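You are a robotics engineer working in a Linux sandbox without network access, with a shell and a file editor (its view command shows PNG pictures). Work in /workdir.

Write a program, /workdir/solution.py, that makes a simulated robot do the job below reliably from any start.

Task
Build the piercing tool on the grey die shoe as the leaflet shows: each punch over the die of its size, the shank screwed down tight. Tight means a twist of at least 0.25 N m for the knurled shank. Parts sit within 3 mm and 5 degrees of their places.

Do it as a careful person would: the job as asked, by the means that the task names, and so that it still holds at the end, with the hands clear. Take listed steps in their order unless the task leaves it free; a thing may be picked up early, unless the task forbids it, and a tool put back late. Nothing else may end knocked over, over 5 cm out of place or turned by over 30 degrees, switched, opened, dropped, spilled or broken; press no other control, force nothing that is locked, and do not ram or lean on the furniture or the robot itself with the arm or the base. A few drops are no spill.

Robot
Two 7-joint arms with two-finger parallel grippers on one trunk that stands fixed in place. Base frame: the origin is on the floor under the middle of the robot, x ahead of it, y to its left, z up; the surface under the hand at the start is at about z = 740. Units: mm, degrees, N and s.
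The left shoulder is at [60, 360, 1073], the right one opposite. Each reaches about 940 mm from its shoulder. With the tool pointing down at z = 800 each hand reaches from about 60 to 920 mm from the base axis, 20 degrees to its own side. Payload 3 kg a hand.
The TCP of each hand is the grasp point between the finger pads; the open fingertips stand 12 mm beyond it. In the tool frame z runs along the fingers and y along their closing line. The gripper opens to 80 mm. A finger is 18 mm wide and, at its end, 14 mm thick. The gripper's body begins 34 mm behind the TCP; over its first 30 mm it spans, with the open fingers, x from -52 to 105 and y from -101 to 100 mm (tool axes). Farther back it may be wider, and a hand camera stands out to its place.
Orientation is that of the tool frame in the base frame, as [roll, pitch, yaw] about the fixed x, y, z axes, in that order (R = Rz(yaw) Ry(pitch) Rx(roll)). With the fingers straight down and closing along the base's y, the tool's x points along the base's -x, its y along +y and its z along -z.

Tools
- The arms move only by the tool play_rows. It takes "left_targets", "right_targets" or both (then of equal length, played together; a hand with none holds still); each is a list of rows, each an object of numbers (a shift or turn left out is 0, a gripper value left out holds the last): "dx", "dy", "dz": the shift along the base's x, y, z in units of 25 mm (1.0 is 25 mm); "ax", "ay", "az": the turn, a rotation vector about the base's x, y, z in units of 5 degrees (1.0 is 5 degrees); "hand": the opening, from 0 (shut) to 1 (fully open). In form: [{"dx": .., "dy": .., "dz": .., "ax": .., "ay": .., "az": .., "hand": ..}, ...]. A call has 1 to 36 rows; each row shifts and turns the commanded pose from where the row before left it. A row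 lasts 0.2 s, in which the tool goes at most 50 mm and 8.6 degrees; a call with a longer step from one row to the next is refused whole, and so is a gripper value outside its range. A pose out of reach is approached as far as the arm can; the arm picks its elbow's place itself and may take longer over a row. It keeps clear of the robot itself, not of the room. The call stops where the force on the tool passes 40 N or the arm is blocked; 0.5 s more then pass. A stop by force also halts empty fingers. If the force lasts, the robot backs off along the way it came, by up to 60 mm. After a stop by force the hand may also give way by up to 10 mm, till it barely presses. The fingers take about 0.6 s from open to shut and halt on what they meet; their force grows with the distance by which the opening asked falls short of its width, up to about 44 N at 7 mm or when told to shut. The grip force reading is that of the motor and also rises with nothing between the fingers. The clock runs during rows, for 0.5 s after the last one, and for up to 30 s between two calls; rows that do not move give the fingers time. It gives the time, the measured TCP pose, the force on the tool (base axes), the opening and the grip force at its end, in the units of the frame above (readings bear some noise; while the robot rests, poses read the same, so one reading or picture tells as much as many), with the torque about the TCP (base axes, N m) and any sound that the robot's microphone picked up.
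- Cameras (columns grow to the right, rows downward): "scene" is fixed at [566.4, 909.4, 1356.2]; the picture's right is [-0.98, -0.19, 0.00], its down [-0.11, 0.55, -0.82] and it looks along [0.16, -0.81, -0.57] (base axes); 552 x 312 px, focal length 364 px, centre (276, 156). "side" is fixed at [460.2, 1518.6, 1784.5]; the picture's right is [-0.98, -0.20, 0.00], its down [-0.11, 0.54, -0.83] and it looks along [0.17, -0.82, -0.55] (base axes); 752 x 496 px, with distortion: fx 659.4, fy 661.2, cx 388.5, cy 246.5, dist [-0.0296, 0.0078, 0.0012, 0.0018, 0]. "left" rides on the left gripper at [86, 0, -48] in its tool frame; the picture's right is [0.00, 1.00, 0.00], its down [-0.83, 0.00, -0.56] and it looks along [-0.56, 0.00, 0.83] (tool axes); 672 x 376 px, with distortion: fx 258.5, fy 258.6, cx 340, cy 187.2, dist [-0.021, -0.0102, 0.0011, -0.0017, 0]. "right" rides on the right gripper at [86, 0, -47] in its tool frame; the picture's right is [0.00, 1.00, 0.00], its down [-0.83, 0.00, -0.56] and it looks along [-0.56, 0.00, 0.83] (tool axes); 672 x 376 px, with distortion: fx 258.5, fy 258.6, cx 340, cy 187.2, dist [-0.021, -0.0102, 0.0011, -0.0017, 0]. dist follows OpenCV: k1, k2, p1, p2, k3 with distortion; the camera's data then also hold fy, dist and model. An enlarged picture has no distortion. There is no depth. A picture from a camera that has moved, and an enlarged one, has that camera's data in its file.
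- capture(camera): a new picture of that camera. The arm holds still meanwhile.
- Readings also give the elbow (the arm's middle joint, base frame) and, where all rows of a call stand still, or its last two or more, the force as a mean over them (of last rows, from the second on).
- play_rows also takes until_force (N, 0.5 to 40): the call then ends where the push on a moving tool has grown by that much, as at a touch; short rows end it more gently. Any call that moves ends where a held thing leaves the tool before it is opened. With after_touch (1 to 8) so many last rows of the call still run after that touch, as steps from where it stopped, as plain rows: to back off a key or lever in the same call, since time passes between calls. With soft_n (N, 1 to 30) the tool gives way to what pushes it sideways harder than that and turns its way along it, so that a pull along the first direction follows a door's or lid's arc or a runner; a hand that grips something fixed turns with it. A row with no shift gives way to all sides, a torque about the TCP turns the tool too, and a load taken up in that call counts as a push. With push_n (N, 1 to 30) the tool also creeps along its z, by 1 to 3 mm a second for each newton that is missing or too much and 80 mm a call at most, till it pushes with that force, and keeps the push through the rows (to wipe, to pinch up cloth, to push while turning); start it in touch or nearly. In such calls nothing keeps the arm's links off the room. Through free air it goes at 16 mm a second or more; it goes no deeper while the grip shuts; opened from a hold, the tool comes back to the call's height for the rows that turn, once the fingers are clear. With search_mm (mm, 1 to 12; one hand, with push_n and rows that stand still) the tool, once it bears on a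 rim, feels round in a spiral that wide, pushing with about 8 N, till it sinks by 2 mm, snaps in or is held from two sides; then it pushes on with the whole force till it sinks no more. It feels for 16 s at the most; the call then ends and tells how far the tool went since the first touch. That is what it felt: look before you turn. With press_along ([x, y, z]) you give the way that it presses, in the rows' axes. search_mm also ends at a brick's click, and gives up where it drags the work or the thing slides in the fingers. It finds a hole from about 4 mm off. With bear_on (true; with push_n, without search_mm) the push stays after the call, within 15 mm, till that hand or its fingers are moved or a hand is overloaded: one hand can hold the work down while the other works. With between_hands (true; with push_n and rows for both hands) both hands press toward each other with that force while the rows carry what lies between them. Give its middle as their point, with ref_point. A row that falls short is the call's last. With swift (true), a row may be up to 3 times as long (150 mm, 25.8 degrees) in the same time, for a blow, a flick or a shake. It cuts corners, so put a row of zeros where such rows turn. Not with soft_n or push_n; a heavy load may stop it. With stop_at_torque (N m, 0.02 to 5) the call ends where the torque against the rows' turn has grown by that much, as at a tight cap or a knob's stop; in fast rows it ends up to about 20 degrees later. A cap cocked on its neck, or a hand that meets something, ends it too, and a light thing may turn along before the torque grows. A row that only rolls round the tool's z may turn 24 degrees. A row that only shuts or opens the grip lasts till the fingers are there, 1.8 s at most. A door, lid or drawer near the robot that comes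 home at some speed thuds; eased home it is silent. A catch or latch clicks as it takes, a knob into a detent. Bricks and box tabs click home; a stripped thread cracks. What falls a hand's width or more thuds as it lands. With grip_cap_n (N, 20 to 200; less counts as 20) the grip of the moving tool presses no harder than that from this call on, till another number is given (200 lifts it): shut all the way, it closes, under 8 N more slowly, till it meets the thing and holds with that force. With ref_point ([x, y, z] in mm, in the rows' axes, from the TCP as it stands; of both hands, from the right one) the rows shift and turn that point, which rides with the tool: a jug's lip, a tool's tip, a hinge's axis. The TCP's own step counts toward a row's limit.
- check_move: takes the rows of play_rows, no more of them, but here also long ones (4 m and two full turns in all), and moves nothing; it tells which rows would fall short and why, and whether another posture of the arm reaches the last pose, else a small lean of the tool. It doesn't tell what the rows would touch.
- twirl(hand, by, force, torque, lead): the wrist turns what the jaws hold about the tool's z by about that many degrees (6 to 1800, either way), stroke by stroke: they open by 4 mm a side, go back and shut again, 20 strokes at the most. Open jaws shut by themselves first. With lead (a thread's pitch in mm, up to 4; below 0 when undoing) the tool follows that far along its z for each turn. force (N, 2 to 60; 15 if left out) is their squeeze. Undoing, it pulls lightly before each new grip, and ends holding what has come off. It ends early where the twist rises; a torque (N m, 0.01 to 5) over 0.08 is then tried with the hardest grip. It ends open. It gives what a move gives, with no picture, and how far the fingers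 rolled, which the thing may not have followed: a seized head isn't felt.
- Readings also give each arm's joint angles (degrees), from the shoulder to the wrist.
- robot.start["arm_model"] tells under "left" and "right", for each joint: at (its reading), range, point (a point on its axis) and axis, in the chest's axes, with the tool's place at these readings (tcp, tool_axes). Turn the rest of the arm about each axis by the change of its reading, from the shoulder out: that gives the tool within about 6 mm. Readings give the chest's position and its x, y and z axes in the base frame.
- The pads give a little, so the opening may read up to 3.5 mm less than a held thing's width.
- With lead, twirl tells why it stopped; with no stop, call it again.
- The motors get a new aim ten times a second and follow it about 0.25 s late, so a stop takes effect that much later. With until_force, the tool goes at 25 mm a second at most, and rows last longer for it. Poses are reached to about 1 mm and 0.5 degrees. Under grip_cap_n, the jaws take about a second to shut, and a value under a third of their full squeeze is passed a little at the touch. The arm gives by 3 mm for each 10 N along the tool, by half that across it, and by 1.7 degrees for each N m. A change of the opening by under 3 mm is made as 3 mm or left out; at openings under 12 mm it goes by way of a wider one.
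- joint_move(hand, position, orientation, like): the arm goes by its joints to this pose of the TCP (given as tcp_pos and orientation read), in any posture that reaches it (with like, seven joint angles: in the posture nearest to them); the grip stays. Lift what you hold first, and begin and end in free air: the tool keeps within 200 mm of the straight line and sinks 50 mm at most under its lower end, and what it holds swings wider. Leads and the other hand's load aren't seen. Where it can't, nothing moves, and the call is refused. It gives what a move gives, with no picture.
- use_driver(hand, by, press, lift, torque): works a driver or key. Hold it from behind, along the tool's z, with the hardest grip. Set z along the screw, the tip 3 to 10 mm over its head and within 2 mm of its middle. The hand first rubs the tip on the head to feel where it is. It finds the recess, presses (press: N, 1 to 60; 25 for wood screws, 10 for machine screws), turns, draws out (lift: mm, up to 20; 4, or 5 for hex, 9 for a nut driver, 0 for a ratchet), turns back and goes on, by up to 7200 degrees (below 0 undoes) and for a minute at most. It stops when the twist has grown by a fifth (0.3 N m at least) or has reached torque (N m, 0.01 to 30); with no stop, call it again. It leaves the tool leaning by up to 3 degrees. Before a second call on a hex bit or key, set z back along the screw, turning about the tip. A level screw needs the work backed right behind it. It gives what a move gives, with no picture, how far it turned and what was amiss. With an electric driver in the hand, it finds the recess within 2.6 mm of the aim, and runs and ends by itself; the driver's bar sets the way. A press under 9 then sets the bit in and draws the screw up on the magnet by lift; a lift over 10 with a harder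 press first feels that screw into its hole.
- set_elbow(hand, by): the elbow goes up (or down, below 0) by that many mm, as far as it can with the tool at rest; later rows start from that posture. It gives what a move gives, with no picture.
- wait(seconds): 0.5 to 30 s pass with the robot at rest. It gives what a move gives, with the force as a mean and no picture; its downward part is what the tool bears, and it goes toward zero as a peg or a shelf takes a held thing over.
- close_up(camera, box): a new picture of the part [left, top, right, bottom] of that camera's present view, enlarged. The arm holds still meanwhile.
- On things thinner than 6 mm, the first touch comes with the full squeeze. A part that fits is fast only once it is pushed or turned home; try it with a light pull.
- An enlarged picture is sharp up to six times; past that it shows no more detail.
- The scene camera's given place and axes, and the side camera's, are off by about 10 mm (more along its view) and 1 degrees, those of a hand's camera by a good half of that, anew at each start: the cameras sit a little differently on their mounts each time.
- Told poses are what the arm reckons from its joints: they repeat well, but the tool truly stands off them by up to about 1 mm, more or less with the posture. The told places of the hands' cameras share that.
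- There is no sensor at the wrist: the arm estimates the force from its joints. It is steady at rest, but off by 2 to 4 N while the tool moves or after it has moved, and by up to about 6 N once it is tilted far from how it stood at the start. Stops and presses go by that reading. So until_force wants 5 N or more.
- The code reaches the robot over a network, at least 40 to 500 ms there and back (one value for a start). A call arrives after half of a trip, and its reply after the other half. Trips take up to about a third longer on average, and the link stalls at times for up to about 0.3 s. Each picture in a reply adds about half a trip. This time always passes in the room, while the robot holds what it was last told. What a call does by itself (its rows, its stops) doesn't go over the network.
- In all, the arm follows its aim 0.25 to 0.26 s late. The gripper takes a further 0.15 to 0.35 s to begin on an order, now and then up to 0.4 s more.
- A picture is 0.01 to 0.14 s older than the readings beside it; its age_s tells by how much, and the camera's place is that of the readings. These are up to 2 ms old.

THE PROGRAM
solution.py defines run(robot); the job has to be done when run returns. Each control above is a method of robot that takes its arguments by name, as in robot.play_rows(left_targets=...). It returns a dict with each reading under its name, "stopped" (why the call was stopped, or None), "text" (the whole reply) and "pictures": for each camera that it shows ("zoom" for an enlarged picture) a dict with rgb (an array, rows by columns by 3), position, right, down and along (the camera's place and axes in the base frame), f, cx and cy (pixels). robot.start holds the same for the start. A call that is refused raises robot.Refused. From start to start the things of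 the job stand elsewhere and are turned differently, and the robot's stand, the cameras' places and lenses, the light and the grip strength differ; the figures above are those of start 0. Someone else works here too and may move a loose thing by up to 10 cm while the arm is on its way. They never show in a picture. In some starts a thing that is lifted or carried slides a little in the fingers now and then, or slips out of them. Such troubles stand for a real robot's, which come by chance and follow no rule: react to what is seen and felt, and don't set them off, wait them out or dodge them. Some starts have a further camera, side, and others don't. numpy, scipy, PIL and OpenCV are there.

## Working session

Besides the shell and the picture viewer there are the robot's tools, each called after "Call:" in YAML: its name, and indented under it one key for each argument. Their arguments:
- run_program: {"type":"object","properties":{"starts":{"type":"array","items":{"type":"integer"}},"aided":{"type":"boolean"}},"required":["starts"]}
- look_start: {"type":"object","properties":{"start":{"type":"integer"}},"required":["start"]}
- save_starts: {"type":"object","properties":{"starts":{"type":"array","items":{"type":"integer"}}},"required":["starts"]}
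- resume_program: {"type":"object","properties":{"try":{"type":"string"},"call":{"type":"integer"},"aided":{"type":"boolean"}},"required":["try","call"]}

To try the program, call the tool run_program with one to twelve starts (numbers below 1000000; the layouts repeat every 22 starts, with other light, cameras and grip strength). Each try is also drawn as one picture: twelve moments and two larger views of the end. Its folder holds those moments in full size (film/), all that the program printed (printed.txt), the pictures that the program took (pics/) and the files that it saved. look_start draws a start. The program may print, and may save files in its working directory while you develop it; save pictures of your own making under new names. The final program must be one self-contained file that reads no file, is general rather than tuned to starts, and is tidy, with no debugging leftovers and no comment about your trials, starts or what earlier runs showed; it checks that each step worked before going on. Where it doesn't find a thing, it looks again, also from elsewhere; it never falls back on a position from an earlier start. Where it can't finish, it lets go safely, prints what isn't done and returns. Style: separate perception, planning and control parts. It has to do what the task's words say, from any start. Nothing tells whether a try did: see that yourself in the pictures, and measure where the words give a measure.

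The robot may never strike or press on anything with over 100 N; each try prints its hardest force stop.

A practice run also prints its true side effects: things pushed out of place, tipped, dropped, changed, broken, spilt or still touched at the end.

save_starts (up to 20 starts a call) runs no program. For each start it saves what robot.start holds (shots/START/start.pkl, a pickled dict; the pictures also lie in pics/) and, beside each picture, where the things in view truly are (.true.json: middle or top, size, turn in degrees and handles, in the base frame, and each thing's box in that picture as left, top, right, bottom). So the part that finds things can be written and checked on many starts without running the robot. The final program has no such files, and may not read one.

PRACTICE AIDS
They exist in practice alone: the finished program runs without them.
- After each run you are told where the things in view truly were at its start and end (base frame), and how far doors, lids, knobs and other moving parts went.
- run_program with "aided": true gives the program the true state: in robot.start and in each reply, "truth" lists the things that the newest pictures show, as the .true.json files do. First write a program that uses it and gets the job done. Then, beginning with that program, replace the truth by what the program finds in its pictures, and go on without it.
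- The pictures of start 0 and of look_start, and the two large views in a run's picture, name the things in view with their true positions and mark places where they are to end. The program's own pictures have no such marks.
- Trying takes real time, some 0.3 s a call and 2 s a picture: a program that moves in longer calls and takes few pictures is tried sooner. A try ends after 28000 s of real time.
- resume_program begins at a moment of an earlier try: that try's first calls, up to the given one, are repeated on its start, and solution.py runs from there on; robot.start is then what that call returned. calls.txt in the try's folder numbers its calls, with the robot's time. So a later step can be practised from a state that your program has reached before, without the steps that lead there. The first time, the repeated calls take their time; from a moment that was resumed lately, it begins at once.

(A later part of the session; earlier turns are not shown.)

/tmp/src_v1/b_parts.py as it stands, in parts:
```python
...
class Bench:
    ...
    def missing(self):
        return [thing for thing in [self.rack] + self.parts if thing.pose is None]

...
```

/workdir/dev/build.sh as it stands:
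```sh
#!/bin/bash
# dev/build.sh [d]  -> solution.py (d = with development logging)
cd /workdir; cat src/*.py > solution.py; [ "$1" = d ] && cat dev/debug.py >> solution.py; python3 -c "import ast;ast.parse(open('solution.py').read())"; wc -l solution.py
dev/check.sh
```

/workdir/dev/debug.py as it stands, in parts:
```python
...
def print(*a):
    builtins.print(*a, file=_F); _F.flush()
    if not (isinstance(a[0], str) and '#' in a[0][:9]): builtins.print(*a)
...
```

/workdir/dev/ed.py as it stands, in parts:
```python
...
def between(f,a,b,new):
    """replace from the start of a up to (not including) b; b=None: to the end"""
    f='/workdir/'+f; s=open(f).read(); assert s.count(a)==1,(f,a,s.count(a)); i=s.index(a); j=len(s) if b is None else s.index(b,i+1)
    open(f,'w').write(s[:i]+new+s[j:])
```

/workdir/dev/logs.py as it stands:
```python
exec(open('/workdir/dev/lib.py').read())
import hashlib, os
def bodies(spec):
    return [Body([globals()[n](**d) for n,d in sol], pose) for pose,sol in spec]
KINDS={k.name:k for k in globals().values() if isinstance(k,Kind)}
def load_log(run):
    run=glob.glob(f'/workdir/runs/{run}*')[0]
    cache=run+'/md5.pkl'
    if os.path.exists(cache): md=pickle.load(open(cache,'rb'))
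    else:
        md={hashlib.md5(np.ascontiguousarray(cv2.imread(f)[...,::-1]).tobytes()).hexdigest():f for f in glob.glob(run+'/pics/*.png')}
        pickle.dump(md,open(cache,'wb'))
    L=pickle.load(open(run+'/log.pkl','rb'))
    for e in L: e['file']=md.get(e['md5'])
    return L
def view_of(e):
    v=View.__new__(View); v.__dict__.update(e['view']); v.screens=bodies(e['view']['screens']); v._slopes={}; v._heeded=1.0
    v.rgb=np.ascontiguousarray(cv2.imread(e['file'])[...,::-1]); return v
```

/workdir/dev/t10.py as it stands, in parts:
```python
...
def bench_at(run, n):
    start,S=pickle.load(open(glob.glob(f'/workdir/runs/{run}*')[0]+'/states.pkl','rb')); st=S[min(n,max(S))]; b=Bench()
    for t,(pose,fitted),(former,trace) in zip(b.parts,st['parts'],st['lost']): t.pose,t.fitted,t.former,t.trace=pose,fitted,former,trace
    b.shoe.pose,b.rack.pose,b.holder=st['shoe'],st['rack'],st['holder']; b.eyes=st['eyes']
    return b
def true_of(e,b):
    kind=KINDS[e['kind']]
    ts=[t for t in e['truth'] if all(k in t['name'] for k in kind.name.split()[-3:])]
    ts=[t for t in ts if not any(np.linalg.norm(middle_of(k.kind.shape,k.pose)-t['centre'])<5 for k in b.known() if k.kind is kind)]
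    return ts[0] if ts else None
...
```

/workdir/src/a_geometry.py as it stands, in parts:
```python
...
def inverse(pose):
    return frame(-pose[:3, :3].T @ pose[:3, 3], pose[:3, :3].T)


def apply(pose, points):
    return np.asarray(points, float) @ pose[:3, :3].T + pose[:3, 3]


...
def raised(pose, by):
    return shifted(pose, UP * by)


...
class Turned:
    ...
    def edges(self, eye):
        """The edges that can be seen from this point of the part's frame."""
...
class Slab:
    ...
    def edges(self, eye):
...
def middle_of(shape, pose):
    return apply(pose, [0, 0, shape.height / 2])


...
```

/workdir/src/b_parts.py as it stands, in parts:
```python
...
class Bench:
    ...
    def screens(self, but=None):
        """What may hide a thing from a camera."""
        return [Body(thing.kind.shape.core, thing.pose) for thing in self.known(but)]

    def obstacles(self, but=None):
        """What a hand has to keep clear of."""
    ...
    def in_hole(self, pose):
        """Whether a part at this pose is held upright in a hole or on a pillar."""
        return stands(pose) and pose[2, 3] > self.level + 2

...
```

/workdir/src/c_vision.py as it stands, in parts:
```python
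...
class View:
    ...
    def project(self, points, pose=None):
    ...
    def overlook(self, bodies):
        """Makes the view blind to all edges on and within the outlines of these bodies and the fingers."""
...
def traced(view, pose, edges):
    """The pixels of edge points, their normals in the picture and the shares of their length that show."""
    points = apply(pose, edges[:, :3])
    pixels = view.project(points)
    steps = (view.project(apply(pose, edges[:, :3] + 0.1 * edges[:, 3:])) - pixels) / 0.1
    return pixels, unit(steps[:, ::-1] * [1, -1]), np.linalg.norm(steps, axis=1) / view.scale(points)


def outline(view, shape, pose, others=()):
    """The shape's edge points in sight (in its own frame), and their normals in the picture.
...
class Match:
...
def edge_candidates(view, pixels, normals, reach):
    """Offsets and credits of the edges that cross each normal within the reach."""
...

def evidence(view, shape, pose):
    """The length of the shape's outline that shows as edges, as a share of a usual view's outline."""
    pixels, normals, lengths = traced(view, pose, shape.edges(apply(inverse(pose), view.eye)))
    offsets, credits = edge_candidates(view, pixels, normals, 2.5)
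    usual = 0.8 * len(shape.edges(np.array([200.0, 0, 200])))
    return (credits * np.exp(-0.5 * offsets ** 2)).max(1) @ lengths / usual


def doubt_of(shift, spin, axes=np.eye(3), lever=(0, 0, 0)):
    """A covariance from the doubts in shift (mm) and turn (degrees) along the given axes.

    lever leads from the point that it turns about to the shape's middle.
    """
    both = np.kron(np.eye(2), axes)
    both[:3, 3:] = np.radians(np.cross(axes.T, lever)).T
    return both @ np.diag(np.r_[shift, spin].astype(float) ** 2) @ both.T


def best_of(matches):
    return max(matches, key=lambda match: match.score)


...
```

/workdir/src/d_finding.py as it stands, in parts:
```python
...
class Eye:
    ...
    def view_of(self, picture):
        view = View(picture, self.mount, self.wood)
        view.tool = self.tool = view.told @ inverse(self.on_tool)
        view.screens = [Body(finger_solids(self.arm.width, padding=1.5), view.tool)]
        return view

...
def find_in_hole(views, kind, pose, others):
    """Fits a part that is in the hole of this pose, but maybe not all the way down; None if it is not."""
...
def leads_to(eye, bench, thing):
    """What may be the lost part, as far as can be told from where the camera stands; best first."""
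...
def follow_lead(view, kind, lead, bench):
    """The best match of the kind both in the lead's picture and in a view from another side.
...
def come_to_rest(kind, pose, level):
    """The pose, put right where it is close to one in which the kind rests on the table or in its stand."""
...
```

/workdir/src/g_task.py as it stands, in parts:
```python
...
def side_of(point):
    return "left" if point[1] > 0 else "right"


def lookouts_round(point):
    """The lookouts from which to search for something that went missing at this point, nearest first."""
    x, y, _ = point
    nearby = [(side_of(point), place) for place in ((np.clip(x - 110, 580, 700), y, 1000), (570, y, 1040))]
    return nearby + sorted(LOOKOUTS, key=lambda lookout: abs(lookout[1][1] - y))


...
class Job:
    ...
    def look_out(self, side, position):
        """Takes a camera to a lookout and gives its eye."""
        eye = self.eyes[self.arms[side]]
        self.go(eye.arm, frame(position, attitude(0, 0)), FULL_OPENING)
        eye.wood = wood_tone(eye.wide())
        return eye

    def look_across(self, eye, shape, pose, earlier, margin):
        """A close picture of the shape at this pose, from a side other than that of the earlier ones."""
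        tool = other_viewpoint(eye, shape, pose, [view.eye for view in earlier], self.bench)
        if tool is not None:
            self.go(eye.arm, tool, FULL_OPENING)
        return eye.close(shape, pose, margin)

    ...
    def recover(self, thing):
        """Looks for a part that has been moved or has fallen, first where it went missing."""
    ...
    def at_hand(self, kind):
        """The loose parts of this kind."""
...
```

View /workdir/v/a.png

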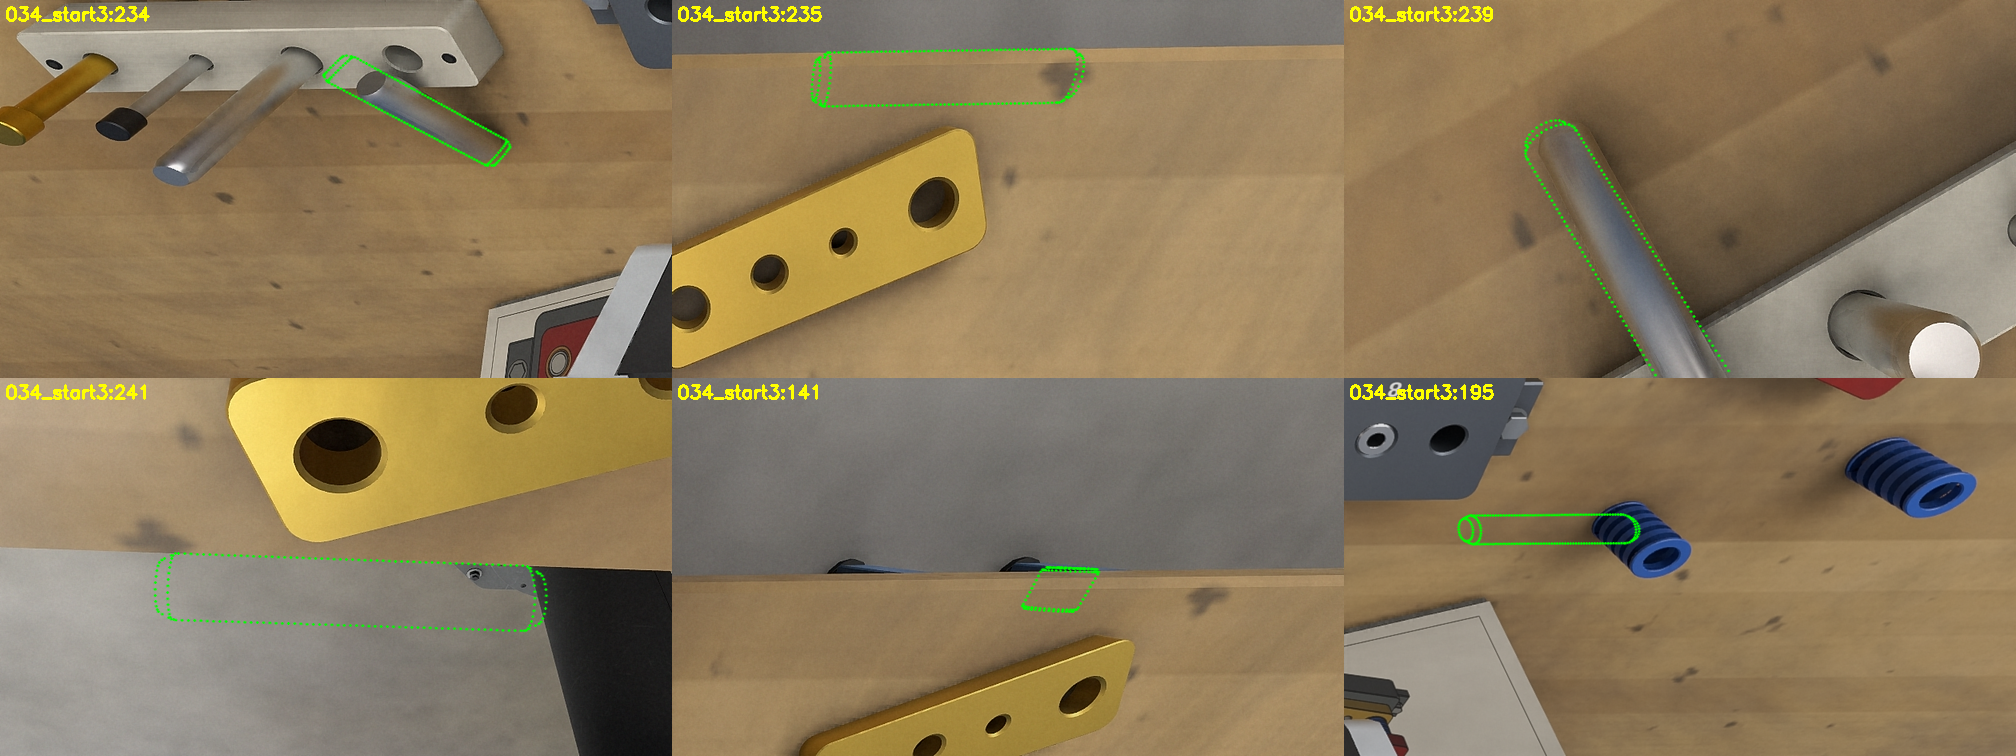

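```bash
cd /workdir && cp -r src src_v3 && cat > /tmp/e.py <<'EOF'
exec(open('/workdir/dev/ed.py').read())
between('src/c_vision.py','def evidence(','def doubt_of(','''def evidence(view, shape, pose):
    """The length of the shape's outline that shows as edges, as a share of a usual view's outline.

    An edge that has no counterpart on the other side counts for little.
    """
    pixels, normals, lengths = traced(view, pose, shape.edges(apply(inverse(pose), view.eye)))
    offsets, credits = edge_candidates(view, pixels, normals, 2.5)
    shown = (credits * np.exp(-0.5 * offsets ** 2)).max(1) * lengths
    sides = np.sign(((pixels - view.project(middle_of(shape, pose))) * normals).sum(1))
    usual = 0.75 * len(shape.edges(np.array([200.0, 0, 200])))
    return (shown.sum() - 0.7 * np.linalg.norm(shown * sides @ normals)) / usual


''')
EOF
cat dev/ed.py; python3 /tmp/e.py; sed -n '/^def evidence/,/^def best_of/p' src/c_vision.py; ls runs | tr '\n' ' ' | tail -c 600
```

```text
def sub(f,a,b):
    f='/workdir/'+f; s=open(f).read(); assert s.count(a)==1,(f,a,s.count(a)); open(f,'w').write(s.replace(a,b))
def between(f,a,b,new):
    """replace from the start of a up to (not including) b; b=None: to the end"""
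    f='/workdir/'+f; s=open(f).read(); assert s.count(a)==1,(f,a,s.count(a)); i=s.index(a); j=len(s) if b is None else s.index(b,i+1)
    open(f,'w').write(s[:i]+new+s[j:])
def evidence(view, shape, pose):
    """The length of the shape's outline that shows as edges, as a share of a usual view's outline.

    An edge that has no counterpart on the other side counts for little.
    """
    pixels, normals, lengths = traced(view, pose, shape.edges(apply(inverse(pose), view.eye)))
    offsets, credits = edge_candidates(view, pixels, normals, 2.5)
    shown = (credits * np.exp(-0.5 * offsets ** 2)).max(1) * lengths
    sides = np.sign(((pixels - view.project(middle_of(shape, pose))) * normals).sum(1))
    usual = 0.75 * len(shape.edges(np.array([200.0, 0, 200])))
    return (shown.sum() - 0.7 * np.linalg.norm(shown * sides @ normals)) / usual


def doubt_of(shift, spin, axes=np.eye(3), lever=(0, 0, 0)):
    """A covariance from the doubts in shift (mm) and turn (degrees) along the given axes.

    lever leads from the point that it turns about to the shape's middle.
    """
    both = np.kron(np.eye(2), axes)
    both[:3, 3:] = np.radians(np.cross(axes.T, lever)).T
    return both @ np.diag(np.r_[shift, spin].astype(float) ** 2) @ both.T


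def best_of(matches):
 015_start0 016_start0 016_start1 017_start0 018_start0 019_start0 020_start0 021_start0 022_start0 023_start0 024_start1 024_start12 024_start2 024_start3 025_start12 025_start3 025_start4 025_start5 025_start6 025_start7 025_start8 025_start9 026_start12 027_start5 029_start10 029_start11 029_start13 029_start14 029_start15 029_start16 029_start17 029_start18 029_start19 029_start34 030_start11 031_start19 032_start19 033_start0 033_start1 033_start2 033_start3 033_start4 033_start5 033_start6 033_start7 034_start0 034_start1 034_start2 034_start3 034_start4 034_start5 034_start6 034_start7 
```

```bash
cd /workdir && cat > dev/t13.py <<'EOF'
import sys,time; args=sys.argv[1:]; __name__='x'
exec(open('/workdir/dev/t10.py').read())
T=[];F=[];LT=[];LF=[]
for run in args:
    leads=[]
    for e in load_log(run):
        if e['tag'] not in('lead','follow'): continue
        kind=KINDS[e['kind']]; b=bench_at(run,e['n']-1); t=true_of(e,b)
        d=np.linalg.norm(middle_of(kind.shape,e['pose'])-t['centre']) if t else 999
        if e['tag']=='lead':
            leads.append(e)
            if e['score']>.25:
                s=evidence(view_of(e).overlook(b.obstacles()),kind.shape,e['pose'])
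                (LT if d<35 else LF).append((round(s,2),round(e['score'],2),kind.name[-6:],run[-1]+':'+str(e['n'])))
        else:
            l=[x for x in leads if np.allclose(x['pose'],e['rough'])][-1]
            s=[evidence(view_of(x).overlook(b.obstacles()),kind.shape,e['pose']) for x in (l,e)]
            (T if d<35 else F).append((round(np.mean(np.sqrt(s))**2,2),round(e['score'],2),kind.name[-6:],run[-1]+':'+str(e['n'])))
for n,L in (('T',T),('F',F),('LT',LT),('LF',LF)):
    L=sorted(L,reverse=n[-1]=='F'); print(n,len(L),' '.join(f'{a}/{b} {c} {d};' for a,b,c,d in L[:40 if n=='T' else 14]))
EOF
python3 dev/t13.py 034_start{0,1,2,3,4,5,6,7}
```

```text
T 26 0.18/0.23 pillar 3:293; 0.19/0.24 pillar 3:279; 0.2/0.26 pillar 3:340; 0.21/0.26 pillar 3:327; 0.22/0.27 pillar 3:239; 0.36/0.39 shank 7:435; 0.41/0.5 pillar 0:240; 0.45/0.53  punch 6:359; 0.49/0.55 pillar 5:194; 0.5/0.58 spring 0:339; 0.55/0.55 button 4:117; 0.63/0.67  punch 0:470; 0.66/0.67 button 1:141; 0.66/0.68 pillar 0:173; 0.7/0.72 button 3:144; 0.74/0.71 button 2:109; 0.74/0.74  plate 7:231; 0.78/0.78 spring 1:279; 0.79/0.76 spring 7:272; 0.79/0.82  plate 2:297; 0.85/0.88  plate 6:309; 0.88/0.86  plate 5:305; 0.93/0.91  plate 0:299; 0.93/0.92  plate 6:229; 0.95/0.93  plate 6:210; 0.95/0.96  plate 1:339;
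F 22 0.53/0.61 pillar 4:314; 0.43/0.53 pillar 4:427; 0.42/0.52 pillar 4:370; 0.41/0.51 pillar 4:425; 0.4/0.51 pillar 4:368; 0.24/0.29 pillar 4:218; 0.18/0.38 pillar 4:243; 0.18/0.28 pillar 4:230; 0.18/0.23 pillar 3:365; 0.17/0.25 pillar 3:352; 0.17/0.23 pillar 3:314; 0.15/0.35 pillar 3:281; 0.14/0.35 pillar 3:316; 0.14/0.34 pillar 3:367;
LT 34 0.15/0.38 pillar 0:231; 0.25/0.26 pillar 3:219; 0.3/0.38 pillar 3:234; 0.41/0.42 shank 7:430; 0.51/0.5 pillar 5:189; 0.52/0.59  punch 6:355; 0.6/0.62 button 1:134; 0.61/0.68 spring 0:336; 0.62/0.65 button 3:137; 0.63/0.67 button 3:142; 0.64/0.63 button 2:103; 0.66/0.68  punch 0:466; 0.68/0.67 pillar 0:168; 0.69/0.65 button 2:107;
LF 49 0.73/0.7 pillar 4:366; 0.71/0.69 pillar 4:423; 0.71/0.67 pillar 4:419; 0.71/0.67 pillar 4:361; 0.65/0.69 pillar 4:308; 0.51/0.56 pillar 4:213; 0.42/0.54 pillar 3:362; 0.41/0.59 pillar 3:349; 0.41/0.55 pillar 3:311; 0.41/0.51 pillar 3:324; 0.4/0.51 pillar 3:337; 0.39/0.48 pillar 3:290; 0.37/0.46 pillar 4:239; 0.34/0.45 pillar 3:276;
```

```bash
cd /workdir && grep -n -E "PLAN|push|proud|RECOVER|FEEL|lower" runs/034_start1/log.txt | cut -c1-170 | head -42
```

```text
127: 151.2 #86 PLAN large die button left cost 9 twist 0 tilt 0 at [675.71  32.46 759.95] w22 lean 0 
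140: 184.6 #103   push 6 l [790.7 114.4 784.5] h-20 t-0.8 r0.3 F[ 1.6 -0.7  5.7] w20.8
141: 186.7 #104   push 6 l [790.7 114.4 784.5] h-20 t-0.8 r0.3 F[ 1.4 -0.7  5.7] w20.8
142: 188.9 #105   push 12 l [790.3 114.5 784. ] h-20 t-1.0 r0.3 F[ 0.   0.6 11.5] w20.8
143: 191.0 #106   push 18 l [789.8 114.9 779.3] h-20 t-0.8 r0.6 F[-1.5 -0.5 16. ] w20.8
144: 193.1 #107   push 18 l [789.8 114.9 779. ] h-20 t-0.9 r0.6 F[-0.2 -0.1 18.6] w20.8
145: 195.2 #108   push 1 l [789.9 114.8 779. ] h-20 t-0.3 r0.6 F[-0.1  0.2  1.6] w20.8
147: 204.2 #113   push 10 l [790.4 114.7 787.7] h-20 t-0.6 r-0.1 F[-1.3 -1.6 10.3] w0.0
148: 207.1 #114   push 20 l [790.4 114.7 787.4] h-20 t-0.9 r-0.1 F[-0.3 -1.6 19.9] w0.0
149: 210.0 #115   push 30 l [790.5 115.2 778.4] h-20 t-1.0 r-0.4 F[-0.2 -1.4 30.3] w0.0
150: 212.2 #116   push 1 l [788.2 115.  778.4] h-19 t0.0 r-0.0 F[ 2.5 -1.1  1.8] w0.0
151: 212.2 #116   proud 0.5
153: 215.6 #119 PLAN small die button left cost 9 twist 0 tilt 0 at [626.79 -32.77 759.95] w18 lean 0 
180: 252.3 #141 RECOVER small die button 0.00 [657.26  27.78 747.95] b180 l0 err[-0.74  0.78 -0.05] tilt180
181: 252.3 #141 PLAN small die button left cost 9 twist 0 tilt 0 at [657.26  27.78 759.95] w18 lean 0 
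194: 289.1 #160   push 6 l [790.8 144.9 784.1] h-20 t-1.1 r0.3 F[ 0.5 -1.9  6. ] w16.8
195: 291.2 #161   push 6 l [790.8 144.9 784.1] h-20 t-1.1 r0.2 F[ 0.5 -2.   5.8] w16.8
196: 293.3 #162   push 12 l [790.3 144.7 781.2] h-20 t-1.1 r0.2 F[-0.8 -1.4  7.5] w16.8
197: 295.4 #163   push 18 l [790.8 144.6 778.5] h-20 t-1.4 r0.1 F[-2.  -1.8 16.8] w16.8
198: 297.6 #164   push 1 l [790.8 144.6 778.4] h-20 t-1.0 r0.2 F[ 0.3 -1.4  1. ] w16.8
200: 306.6 #169   push 10 l [789.6 145.  787.1] h-20 t-0.3 r-0.0 F[ 0.8 -0.4 10.4] w0.0
201: 309.5 #170   push 20 l [789.3 144.8 778.4] h-20 t-0.5 r-0.0 F[-0.7  0.7 18.8] w0.0
202: 311.6 #171   push 1 l [787.4 145.7 778.4] h-20 t0.1 r0.0 F[ 0.3 -1.   1.1] w0.0
203: 311.6 #171   proud 0.5
205: 315.1 #174 PLAN guide pillar left cost 26 twist -180 tilt 28 at [820.45 -59.54 823.95] w16 lean 0 
221: 355.0 #193 RECOVER guide pillar 0.00 [819.97 -60.17 789.95] b174 l0 err[-0.03 -0.17 -0.05] tilt0
222: 355.0 #193 PLAN guide pillar left cost 26 twist -180 tilt 28 at [819.97 -60.17 823.95] w16 lean 0 
235: 388.1 #209   push 6 l [790.2 179.5 834.6] h170 t27.2 r-0.1 F[ 1.2 -1.2 -0.1] w15.6
236: 390.2 #210   push 6 l [790.1 179.5 826. ] h170 t27.2 r0.0 F[ 1.6 -0.6  0.2] w15.6
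237: 392.6 #211   push 1 l [789.8 179.4 826.7] h170 t27.3 r-0.1 F[ 1.6  0.  -0.2] w15.6
239: 397.8 #215 PLAN guide pillar right cost 21 twist -180 tilt 22 at [ 820.39 -109.67  823.95] w16 lean 0 
252: 429.6 #228   push 6 r [790.2  80.  838.2] h-150 t21.3 r-0.3 F[-1.6  0.9  0.3] w16.0
253: 431.5 #229   lower r [790.4  79.7 828.7] h-150 t21.3 r-0.4 F[-1.6  0.9 -0.1] w16.0
254: 433.6 #230   push 6 r [790.3  79.9 825.6] h-150 t21.3 r-0.4 F[-3.1 -0.2  5.5] w16.0
255: 435.8 #231   push 1 r [790.2  79.9 826.5] h-150 t21.3 r-0.4 F[-1.5  0.9 -0.1] w16.0
257: 441.2 #235 PLAN stripper plate left cost 20 twist -85 tilt 0 at [616.34 319.51 756.95] w44 lean 0 
269: 474.7 #252   push 6 l [790.  144.  838.1] h-89 t-0.4 r-0.5 F[ 1.2 -0.3 -5.5] w43.6
270: 478.2 #253   lower l [790.  143.3 785.1] h-90 t-0.5 r0.5 F[ 0.2 -0.9 -6.3] w43.6
271: 480.3 #254   push 6 l [790.1 143.3 783.2] h-90 t-0.7 r0.2 F[-0.1 -3.   1.3] w43.6
272: 482.5 #255   push 1 l [790.1 143.2 783.2] h-90 t-0.7 r0.0 F[ 0.5 -0.8 -4. ] w43.6
274: 487.8 #259 PLAN die spring left cost 12 twist -30 tilt 0 at [741.82 226.41 767.95] w28.5 lean 0 
300: 518.2 #279 RECOVER die spring 0.00 [707.31 208.78 755.95] b76 l0 err[-0.69  0.78 -0.05] tilt0
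```

```bash
cd /workdir && cat > /tmp/e.py <<'EOF'
exec(open('/workdir/dev/ed.py').read())
between('src/g_task.py','    def recover(self, thing):','    def at_hand(','''    def recover(self, thing):
        """Looks for a part that has been moved or has fallen, first where it went missing."""
        pose = self.look_in_hole(thing) if self.bench.in_hole(thing.former) else None
        best = Match(pose, 0.55 * thing.kind.sure if pose is None else 1.0)
        for side, position in lookouts_round(thing.trace):
            if best.score < 0.9 * thing.kind.sure:
                best = self.look_about(self.look_out(side, position), thing, best)
        if best.pose is not None:
            thing.pose = come_to_rest(thing.kind, best.pose, self.bench.level)

    def look_in_hole(self, thing):
        eye, views = self.eyes[self.arms[side_of(thing.former[:3, 3])]], []
        while len(views) < 2:
            views.append(self.look_across(eye, thing.kind.shape, raised(thing.former, 20), views, 30))
        return find_in_hole(views, thing.kind, thing.former, self.bench.screens())

    def look_about(self, eye, thing, best):
        """The best match so far, or a better one that shows from here and from another side."""
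        for lead in leads_to(eye, self.bench, thing)[:3]:
            if lead.score > 1.15 * best.score:
                view = self.look_across(eye, thing.kind.shape, lead.matches[0].pose, [lead.view], 30)
                if np.linalg.norm(view.eye - lead.view.eye) > 50:
                    best = best_of([best, follow_lead(view, thing.kind, lead, self.bench)])
        return best

''')
EOF
python3 /tmp/e.py; dev/build.sh d
```

```text
2098 solution.py
imports ok
```

Call:
run_program:
  starts: [44,45,46,47,48,49,50,51,52,53,54,55]

```text
start 44: the program ran to its end; ended at 810 s after 398 calls; force stops 0; side effects: none; picture: runs/035_start44/film.png
truly, at the start (base frame, mm): stripper plate middle [631.0, 409.0, 747.0], turned -70.0 degrees; top plate middle [730.0, 270.0, 748.0], turned -89.0 degrees; guide pillar middle [820.0, -60.0, 790.0], turned -90.0 degrees; small die button middle [712.0, 111.0, 748.0], turned -68.0 degrees; blue die spring middle [838.0, 308.0, 756.0], turned -67.0 degrees; small punch middle [820.0, -160.0, 777.0], turned -90.0 degrees; guide pillar middle [820.0, -110.0, 790.0], turned -90.0 degrees; large die button middle [723.0, -19.0, 748.0], turned -93.0 degrees; blue die spring middle [852.0, 361.0, 756.0], turned -76.0 degrees; large punch middle [820.0, -210.0, 777.0], turned -90.0 degrees; knurled shank middle [700.0, -180.0, 772.0], turned -90.0 degrees
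truly, at the end (base frame, mm): stripper plate middle [790.0, 130.0, 773.0], turned -90.0 degrees; top plate middle [790.0, 130.0, 820.0], turned -92.0 degrees; guide pillar middle [791.0, 180.0, 792.0], turned -72.0 degrees; small die button middle [790.0, 145.0, 758.0], turned -66.0 degrees; blue die spring middle [789.0, 80.0, 796.0], turned -123.0 degrees; small punch middle [791.0, 145.0, 804.0], turned -67.0 degrees; guide pillar middle [789.0, 80.0, 792.0], turned -78.0 degrees; large die button middle [790.0, 115.0, 758.0], turned -83.0 degrees; blue die spring middle [791.0, 180.0, 796.0], turned -86.0 degrees; large punch middle [790.0, 115.0, 804.0], turned -74.0 degrees; knurled shank middle [790.0, 130.0, 847.0], turned -23.0 degrees
The shank is tightened with 0.49 N m.
The piercing tool is built and its shank is tight.

start 45: the program ran to its end; ended at 893 s after 411 calls; force stops 0; side effects: none; picture: runs/035_start45/film.png
truly, at the start (base frame, mm): stripper plate middle [617.0, 305.0, 747.0], turned -89.0 degrees; top plate middle [690.0, 331.0, 748.0], turned -88.0 degrees; guide pillar middle [820.0, -60.0, 790.0], turned -90.0 degrees; small die button middle [627.0, -33.0, 748.0], turned -118.0 degrees; blue die spring middle [742.0, 226.0, 756.0], turned -111.0 degrees; small punch middle [820.0, -160.0, 777.0], turned -90.0 degrees; guide pillar middle [820.0, -110.0, 790.0], turned -90.0 degrees; large die button middle [676.0, 32.0, 748.0], turned -117.0 degrees; blue die spring middle [856.0, 270.0, 756.0], turned -112.0 degrees; large punch middle [820.0, -210.0, 777.0], turned -90.0 degrees; knurled shank middle [700.0, -180.0, 772.0], turned -90.0 degrees
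truly, at the end (base frame, mm): stripper plate middle [790.0, 130.0, 773.0], turned -91.0 degrees; top plate middle [790.0, 130.0, 820.0], turned -92.0 degrees; guide pillar middle [791.0, 180.0, 792.0], turned -72.0 degrees; small die button middle [790.0, 145.0, 758.0], turned -101.0 degrees; blue die spring middle [789.0, 80.0, 796.0], turned -90.0 degrees; small punch middle [791.0, 145.0, 804.0], turned -56.0 degrees; guide pillar middle [789.0, 80.0, 792.0], turned -79.0 degrees; large die button middle [790.0, 115.0, 758.0], turned -109.0 degrees; blue die spring middle [791.0, 180.0, 796.0], turned -168.0 degrees; large punch middle [790.0, 115.0, 804.0], turned -80.0 degrees; knurled shank middle [790.0, 130.0, 847.0], turned -24.0 degrees
The shank is tightened with 0.55 N m.
The piercing tool is built and its shank is tight.

start 46: the program ran to its end; ended at 823 s after 406 calls; force stops 0; side effects: none; picture: runs/035_start46/film.png
truly, at the start (base frame, mm): stripper plate middle [674.0, 290.0, 747.0], turned -78.0 degrees; top plate middle [778.0, 421.0, 748.0], turned -90.0 degrees; guide pillar middle [820.0, -60.0, 790.0], turned -90.0 degrees; small die button middle [702.0, -32.0, 748.0], turned -100.0 degrees; blue die spring middle [746.0, 230.0, 756.0], turned -112.0 degrees; small punch middle [820.0, -160.0, 777.0], turned -90.0 degrees; guide pillar middle [820.0, -110.0, 790.0], turned -90.0 degrees; large die button middle [639.0, -108.0, 748.0], turned -100.0 degrees; blue die spring middle [855.0, 375.0, 756.0], turned -75.0 degrees; large punch middle [820.0, -210.0, 777.0], turned -90.0 degrees; knurled shank middle [700.0, -180.0, 772.0], turned -90.0 degrees
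truly, at the end (base frame, mm): stripper plate middle [790.0, 130.0, 773.0], turned -91.0 degrees; top plate middle [790.0, 130.0, 820.0], turned -92.0 degrees; guide pillar middle [791.0, 180.0, 792.0], turned -63.0 degrees; small die button middle [790.0, 145.0, 758.0], turned -68.0 degrees; blue die spring middle [789.0, 80.0, 796.0], turned -100.0 degrees; small punch middle [791.0, 145.0, 804.0], turned -59.0 degrees; guide pillar middle [789.0, 80.0, 792.0], turned -77.0 degrees; large die button middle [790.0, 115.0, 758.0], turned -80.0 degrees; blue die spring middle [791.0, 180.0, 796.0], turned -105.0 degrees; large punch middle [789.0, 115.0, 804.0], turned -124.0 degrees; knurled shank middle [790.0, 130.0, 847.0], turned -24.0 degrees
The shank is tightened with 0.48 N m.
The piercing tool is built and its shank is tight.

start 47: the program ran to its end; ended at 810 s after 413 calls; force stops 1, the hardest at 40 N; side effects: none; picture: runs/035_start47/film.png
truly, at the start (base frame, mm): stripper plate middle [617.0, 345.0, 747.0], turned -68.0 degrees; top plate middle [729.0, 333.0, 748.0], turned -112.0 degrees; guide pillar middle [820.0, -60.0, 790.0], turned -90.0 degrees; small die button middle [721.0, 55.0, 748.0], turned -84.0 degrees; blue die spring middle [865.0, 316.0, 756.0], turned -56.0 degrees; small punch middle [820.0, -160.0, 777.0], turned -90.0 degrees; guide pillar middle [820.0, -110.0, 790.0], turned -90.0 degrees; large die button middle [698.0, -15.0, 748.0], turned -90.0 degrees; blue die spring middle [823.0, 434.0, 756.0], turned -64.0 degrees; large punch middle [820.0, -210.0, 777.0], turned -90.0 degrees; knurled shank middle [700.0, -180.0, 772.0], turned -90.0 degrees
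truly, at the end (base frame, mm): stripper plate middle [790.0, 130.0, 773.0], turned -91.0 degrees; top plate middle [790.0, 130.0, 820.0], turned -92.0 degrees; guide pillar middle [791.0, 180.0, 792.0], turned -67.0 degrees; small die button middle [790.0, 145.0, 758.0], turned -88.0 degrees; blue die spring middle [791.0, 180.0, 796.0], turned -68.0 degrees; small punch middle [790.0, 145.0, 801.0], turned -63.0 degrees; guide pillar middle [789.0, 80.0, 792.0], turned -78.0 degrees; large die button middle [790.0, 115.0, 758.0], turned -76.0 degrees; blue die spring middle [789.0, 80.0, 796.0], turned -104.0 degrees; large punch middle [789.0, 115.0, 804.0], turned -100.0 degrees; knurled shank middle [790.0, 130.0, 847.0], turned -44.0 degrees
The shank is tightened with 0.38 N m.
The piercing tool is built and its shank is tight.

start 48: the program ran to its end; ended at 824 s after 422 calls; force stops 0; side effects: none; picture: runs/035_start48/film.png
truly, at the start (base frame, mm): stripper plate middle [671.0, 413.0, 747.0], turned -111.0 degrees; top plate middle [766.0, 323.0, 748.0], turned -89.0 degrees; guide pillar middle [820.0, -60.0, 790.0], turned -90.0 degrees; small die button middle [631.0, 78.0, 748.0], turned -90.0 degrees; blue die spring middle [847.0, 303.0, 756.0], turned -108.0 degrees; small punch middle [820.0, -160.0, 777.0], turned -90.0 degrees; guide pillar middle [820.0, -110.0, 790.0], turned -90.0 degrees; large die button middle [724.0, 27.0, 748.0], turned -95.0 degrees; blue die spring middle [857.0, 429.0, 756.0], turned -112.0 degrees; large punch middle [820.0, -210.0, 777.0], turned -90.0 degrees; knurled shank middle [700.0, -180.0, 772.0], turned -90.0 degrees
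truly, at the end (base frame, mm): stripper plate middle [790.0, 130.0, 773.0], turned -90.0 degrees; top plate middle [790.0, 130.0, 820.0], turned -92.0 degrees; guide pillar middle [791.0, 180.0, 792.0], turned -74.0 degrees; small die button middle [790.0, 145.0, 758.0], turned -84.0 degrees; blue die spring middle [789.0, 80.0, 796.0], turned -125.0 degrees; small punch middle [791.0, 145.0, 804.0], turned -61.0 degrees; guide pillar middle [789.0, 80.0, 792.0], turned -78.0 degrees; large die button middle [790.0, 115.0, 758.0], turned -105.0 degrees; blue die spring middle [791.0, 180.0, 796.0], turned -130.0 degrees; large punch middle [789.0, 115.0, 804.0], turned -76.0 degrees; knurled shank middle [790.0, 130.0, 847.0], turned -21.0 degrees
The shank is tightened with 0.40 N m.
The piercing tool is built and its shank is tight.

start 49: the program ran to its end; ended at 925 s after 463 calls; force stops 0; side effects: none; picture: runs/035_start49/film.png
truly, at the start (base frame, mm): stripper plate middle [675.0, 410.0, 747.0], turned -80.0 degrees; top plate middle [702.0, 250.0, 748.0], turned -57.0 degrees; guide pillar middle [820.0, -60.0, 790.0], turned -90.0 degrees; small die button middle [613.0, -23.0, 748.0], turned -102.0 degrees; blue die spring middle [827.0, 318.0, 756.0], turned -75.0 degrees; small punch middle [820.0, -160.0, 777.0], turned -90.0 degrees; guide pillar middle [820.0, -110.0, 790.0], turned -90.0 degrees; large die button middle [585.0, 22.0, 748.0], turned -96.0 degrees; blue die spring middle [750.0, 441.0, 756.0], turned -112.0 degrees; large punch middle [820.0, -210.0, 777.0], turned -90.0 degrees; knurled shank middle [700.0, -180.0, 772.0], turned -90.0 degrees
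truly, at the end (base frame, mm): stripper plate middle [790.0, 130.0, 773.0], turned -90.0 degrees; top plate middle [790.0, 130.0, 820.0], turned -92.0 degrees; guide pillar middle [791.0, 180.0, 792.0], turned -73.0 degrees; small die button middle [790.0, 145.0, 758.0], turned -77.0 degrees; blue die spring middle [791.0, 180.0, 796.0], turned -93.0 degrees; small punch middle [790.0, 145.0, 804.0], turned -58.0 degrees; guide pillar middle [789.0, 80.0, 792.0], turned -19.0 degrees; large die button middle [790.0, 115.0, 758.0], turned -82.0 degrees; blue die spring middle [789.0, 80.0, 796.0], turned -139.0 degrees; large punch middle [789.0, 115.0, 804.0], turned -74.0 degrees; knurled shank middle [790.0, 130.0, 847.0], turned -21.0 degrees
Trying again to fit the small die button: the left arm was stopped: stopped in row 5 (left hand): the held thing left the tool; the commanded pose is now the measured one.
Trying again to fit the guide pillar: the right arm was stopped: stopped in row 10 (right hand): the held thing left the tool; the commanded pose is now the measured one.
The shank is tightened with 0.42 N m.
The piercing tool is built and its shank is tight.

start 50: the program ran to its end; ended at 928 s after 419 calls; force stops 0; side effects: none; picture: runs/035_start50/film.png
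truly, at the start (base frame, mm): stripper plate middle [670.0, 391.0, 747.0], turned -71.0 degrees; top plate middle [771.0, 313.0, 748.0], turned -90.0 degrees; guide pillar middle [820.0, -60.0, 790.0], turned -90.0 degrees; small die button middle [663.0, -88.0, 748.0], turned -124.0 degrees; blue die spring middle [845.0, 270.0, 756.0], turned -54.0 degrees; small punch middle [820.0, -160.0, 777.0], turned -90.0 degrees; guide pillar middle [820.0, -110.0, 790.0], turned -90.0 degrees; large die button middle [770.0, -109.0, 748.0], turned -116.0 degrees; blue die spring middle [840.0, 454.0, 756.0], turned -72.0 degrees; large punch middle [820.0, -210.0, 777.0], turned -90.0 degrees; knurled shank middle [700.0, -180.0, 772.0], turned -90.0 degrees
truly, at the end (base frame, mm): stripper plate middle [790.0, 130.0, 773.0], turned -90.0 degrees; top plate middle [790.0, 130.0, 820.0], turned -92.0 degrees; guide pillar middle [791.0, 180.0, 792.0], turned -68.0 degrees; small die button middle [790.0, 145.0, 758.0], turned -107.0 degrees; blue die spring middle [791.0, 180.0, 796.0], turned -80.0 degrees; small punch middle [791.0, 145.0, 804.0], turned -71.0 degrees; guide pillar middle [789.0, 80.0, 792.0], turned -79.0 degrees; large die button middle [790.0, 115.0, 758.0], turned -93.0 degrees; blue die spring middle [789.0, 80.0, 796.0], turned -100.0 degrees; large punch middle [790.0, 115.0, 804.0], turned -78.0 degrees; knurled shank middle [790.0, 130.0, 847.0], turned -26.0 degrees
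The shank is tightened with 0.45 N m.
The piercing tool is built and its shank is tight.

start 51: the program ran to its end; ended at 764 s after 390 calls; force stops 0; side effects: none; picture: runs/035_start51/film.png
truly, at the start (base frame, mm): stripper plate middle [654.0, 273.0, 747.0], turned -89.0 degrees; top plate middle [769.0, 418.0, 748.0], turned -109.0 degrees; guide pillar middle [820.0, -60.0, 790.0], turned -90.0 degrees; small die button middle [765.0, -25.0, 748.0], turned -101.0 degrees; blue die spring middle [814.0, 276.0, 756.0], turned -100.0 degrees; small punch middle [820.0, -160.0, 777.0], turned -90.0 degrees; guide pillar middle [820.0, -110.0, 790.0], turned -90.0 degrees; large die button middle [667.0, -67.0, 748.0], turned -93.0 degrees; blue die spring middle [862.0, 381.0, 756.0], turned -74.0 degrees; large punch middle [820.0, -210.0, 777.0], turned -90.0 degrees; knurled shank middle [700.0, -180.0, 772.0], turned -90.0 degrees
truly, at the end (base frame, mm): stripper plate middle [790.0, 130.0, 773.0], turned -91.0 degrees; top plate middle [790.0, 130.0, 820.0], turned -92.0 degrees; guide pillar middle [791.0, 180.0, 792.0], turned -73.0 degrees; small die button middle [790.0, 145.0, 758.0], turned -122.0 degrees; blue die spring middle [789.0, 79.0, 796.0], turned -156.0 degrees; small punch middle [791.0, 145.0, 804.0], turned -54.0 degrees; guide pillar middle [789.0, 80.0, 792.0], turned -76.0 degrees; large die button middle [790.0, 115.0, 758.0], turned -77.0 degrees; blue die spring middle [791.0, 180.0, 796.0], turned -86.0 degrees; large punch middle [790.0, 115.0, 804.0], turned -71.0 degrees; knurled shank middle [790.0, 130.0, 847.0], turned -25.0 degrees
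The shank is tightened with 0.54 N m.
The piercing tool is built and its shank is tight.

start 52: the program ran to its end; ended at 827 s after 413 calls; force stops 0; side effects: none; picture: runs/035_start52/film.png
truly, at the start (base frame, mm): stripper plate middle [614.0, 370.0, 747.0], turned -79.0 degrees; top plate middle [724.0, 372.0, 748.0], turned -109.0 degrees; guide pillar middle [820.0, -60.0, 790.0], turned -90.0 degrees; small die button middle [692.0, -57.0, 748.0], turned -83.0 degrees; blue die spring middle [866.0, 316.0, 756.0], turned -71.0 degrees; small punch middle [820.0, -160.0, 777.0], turned -90.0 degrees; guide pillar middle [820.0, -110.0, 790.0], turned -90.0 degrees; large die button middle [601.0, 58.0, 748.0], turned -80.0 degrees; blue die spring middle [825.0, 429.0, 756.0], turned -84.0 degrees; large punch middle [820.0, -210.0, 777.0], turned -90.0 degrees; knurled shank middle [700.0, -180.0, 772.0], turned -90.0 degrees
truly, at the end (base frame, mm): stripper plate middle [790.0, 129.0, 773.0], turned -91.0 degrees; top plate middle [790.0, 130.0, 820.0], turned -92.0 degrees; guide pillar middle [791.0, 180.0, 792.0], turned -72.0 degrees; small die button middle [790.0, 145.0, 758.0], turned -74.0 degrees; blue die spring middle [791.0, 180.0, 796.0], turned -81.0 degrees; small punch middle [790.0, 145.0, 804.0], turned -66.0 degrees; guide pillar middle [789.0, 80.0, 792.0], turned -78.0 degrees; large die button middle [790.0, 115.0, 758.0], turned -73.0 degrees; blue die spring middle [789.0, 79.0, 796.0], turned -107.0 degrees; large punch middle [790.0, 115.0, 804.0], turned -76.0 degrees; knurled shank middle [790.0, 130.0, 847.0], turned -24.0 degrees
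Trying again to fit the small die button: the small die button is not where it was.
The shank is tightened with 0.49 N m.
The piercing tool is built and its shank is tight.

start 53: the program ran to its end; ended at 745 s after 390 calls; force stops 0; side effects: none; picture: runs/035_start53/film.png
truly, at the start (base frame, mm): stripper plate middle [599.0, 324.0, 747.0], turned -91.0 degrees; top plate middle [739.0, 289.0, 748.0], turned -122.0 degrees; guide pillar middle [820.0, -60.0, 790.0], turned -90.0 degrees; small die button middle [710.0, 85.0, 748.0], turned -101.0 degrees; blue die spring middle [853.0, 305.0, 756.0], turned -126.0 degrees; small punch middle [820.0, -160.0, 777.0], turned -90.0 degrees; guide pillar middle [820.0, -110.0, 790.0], turned -90.0 degrees; large die button middle [737.0, -8.0, 748.0], turned -59.0 degrees; blue die spring middle [800.0, 429.0, 756.0], turned -64.0 degrees; large punch middle [820.0, -210.0, 777.0], turned -90.0 degrees; knurled shank middle [700.0, -180.0, 772.0], turned -90.0 degrees
truly, at the end (base frame, mm): stripper plate middle [790.0, 130.0, 773.0], turned -90.0 degrees; top plate middle [790.0, 130.0, 820.0], turned -92.0 degrees; guide pillar middle [791.0, 180.0, 792.0], turned -74.0 degrees; small die button middle [790.0, 145.0, 758.0], turned -98.0 degrees; blue die spring middle [791.0, 180.0, 796.0], turned -143.0 degrees; small punch middle [791.0, 145.0, 804.0], turned -65.0 degrees; guide pillar middle [789.0, 80.0, 792.0], turned -78.0 degrees; large die button middle [790.0, 115.0, 758.0], turned -52.0 degrees; blue die spring middle [789.0, 80.0, 796.0], turned -90.0 degrees; large punch middle [790.0, 115.0, 804.0], turned -83.0 degrees; knurled shank middle [790.0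, 130.0, 847.0], turned -25.0 degrees
The shank is tightened with 0.45 N m.
The piercing tool is built and its shank is tight.

start 54: the program ran to its end; ended at 806 s after 415 calls; force stops 0; side effects: none; picture: runs/035_start54/film.png
truly, at the start (base frame, mm): stripper plate middle [655.0, 422.0, 747.0], turned -83.0 degrees; top plate middle [631.0, 231.0, 748.0], turned -105.0 degrees; guide pillar middle [820.0, -60.0, 790.0], turned -90.0 degrees; small die button middle [747.0, -44.0, 748.0], turned -75.0 degrees; blue die spring middle [748.0, 264.0, 756.0], turned -72.0 degrees; small punch middle [820.0, -160.0, 777.0], turned -90.0 degrees; guide pillar middle [820.0, -110.0, 790.0], turned -90.0 degrees; large die button middle [639.0, -126.0, 748.0], turned -110.0 degrees; blue die spring middle [775.0, 433.0, 756.0], turned -108.0 degrees; large punch middle [820.0, -210.0, 777.0], turned -90.0 degrees; knurled shank middle [700.0, -180.0, 772.0], turned -90.0 degrees
truly, at the end (base frame, mm): stripper plate middle [790.0, 130.0, 773.0], turned -90.0 degrees; top plate middle [790.0, 130.0, 820.0], turned -92.0 degrees; guide pillar middle [791.0, 180.0, 792.0], turned -72.0 degrees; small die button middle [790.0, 145.0, 758.0], turned -105.0 degrees; blue die spring middle [791.0, 180.0, 796.0], turned -85.0 degrees; small punch middle [790.0, 145.0, 804.0], turned -64.0 degrees; guide pillar middle [789.0, 80.0, 792.0], turned -79.0 degrees; large die button middle [790.0, 114.0, 758.0], turned -89.0 degrees; blue die spring middle [789.0, 80.0, 796.0], turned -139.0 degrees; large punch middle [789.0, 115.0, 804.0], turned -74.0 degrees; knurled shank middle [790.0, 130.0, 847.0], turned -20.0 degrees
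Trying again to fit the stripper plate: the stripper plate is not where it was.
The shank is tightened with 0.37 N m.
The piercing tool is built and its shank is tight.

start 55: the program ran to its end; ended at 669 s after 475 calls; force stops 0; side effects: none; picture: runs/035_start55/film.png
truly, at the start (base frame, mm): stripper plate middle [632.0, 351.0, 747.0], turned -91.0 degrees; top plate middle [750.0, 369.0, 748.0], turned -110.0 degrees; guide pillar middle [820.0, -60.0, 790.0], turned -90.0 degrees; small die button middle [707.0, 56.0, 748.0], turned -70.0 degrees; blue die spring middle [853.0, 318.0, 756.0], turned -69.0 degrees; small punch middle [820.0, -160.0, 777.0], turned -90.0 degrees; guide pillar middle [820.0, -110.0, 790.0], turned -90.0 degrees; large die button middle [598.0, -2.0, 748.0], turned -104.0 degrees; blue die spring middle [862.0, 389.0, 756.0], turned -109.0 degrees; large punch middle [820.0, -210.0, 777.0], turned -90.0 degrees; knurled shank middle [700.0, -180.0, 772.0], turned -90.0 degrees
truly, at the end (base frame, mm): stripper plate middle [632.0, 351.0, 747.0], turned -91.0 degrees; top plate middle [750.0, 369.0, 748.0], turned -110.0 degrees; guide pillar middle [820.0, -60.0, 790.0], turned -90.0 degrees; small die button middle [790.0, 145.0, 758.0], turned -64.0 degrees; blue die spring middle [853.0, 318.0, 756.0], turned -69.0 degrees; small punch middle [820.0, -160.0, 777.0], turned -90.0 degrees; guide pillar middle [820.0, -110.0, 790.0], turned -90.0 degrees; large die button middle [790.0, 115.0, 758.0], turned -164.0 degrees; blue die spring middle [862.0, 389.0, 756.0], turned -109.0 degrees; large punch middle [820.0, -210.0, 777.0], turned -90.0 degrees; knurled shank middle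 [700.0, -180.0, 772.0], turned -90.0 degrees
Trying again to fit the large die button: the left arm was stopped: stopped in row 4 (left hand): the held thing left the tool; the commanded pose is now the measured one.
Trying again to fit the large die button: the left arm was stopped: stopped in row 4 (left hand): the held thing left the tool; the commanded pose is now the measured one.
Trying again to fit the guide pillar: the guide pillar is nowhere to be seen.
Trying again to fit the guide pillar: the guide pillar is nowhere to be seen.
Trying again to fit the guide pillar: the guide pillar is nowhere to be seen.
Trying again to fit the guide pillar: the guide pillar is nowhere to be seen.
Trying again to fit the guide pillar: the guide pillar is nowhere to be seen.
Trying again to fit the guide pillar: the guide pillar is nowhere to be seen.
Trying again to fit the guide pillar: the guide pillar is nowhere to be seen.
Stopped: the guide pillar is nowhere to be seen. Not done: fit the guide pillar, fit the guide pillar, fit the stripper plate, fit the die spring, fit the die spring, fit the top plate, fit the large punch, fit the small punch, fit the shank, tighten the shank.
```

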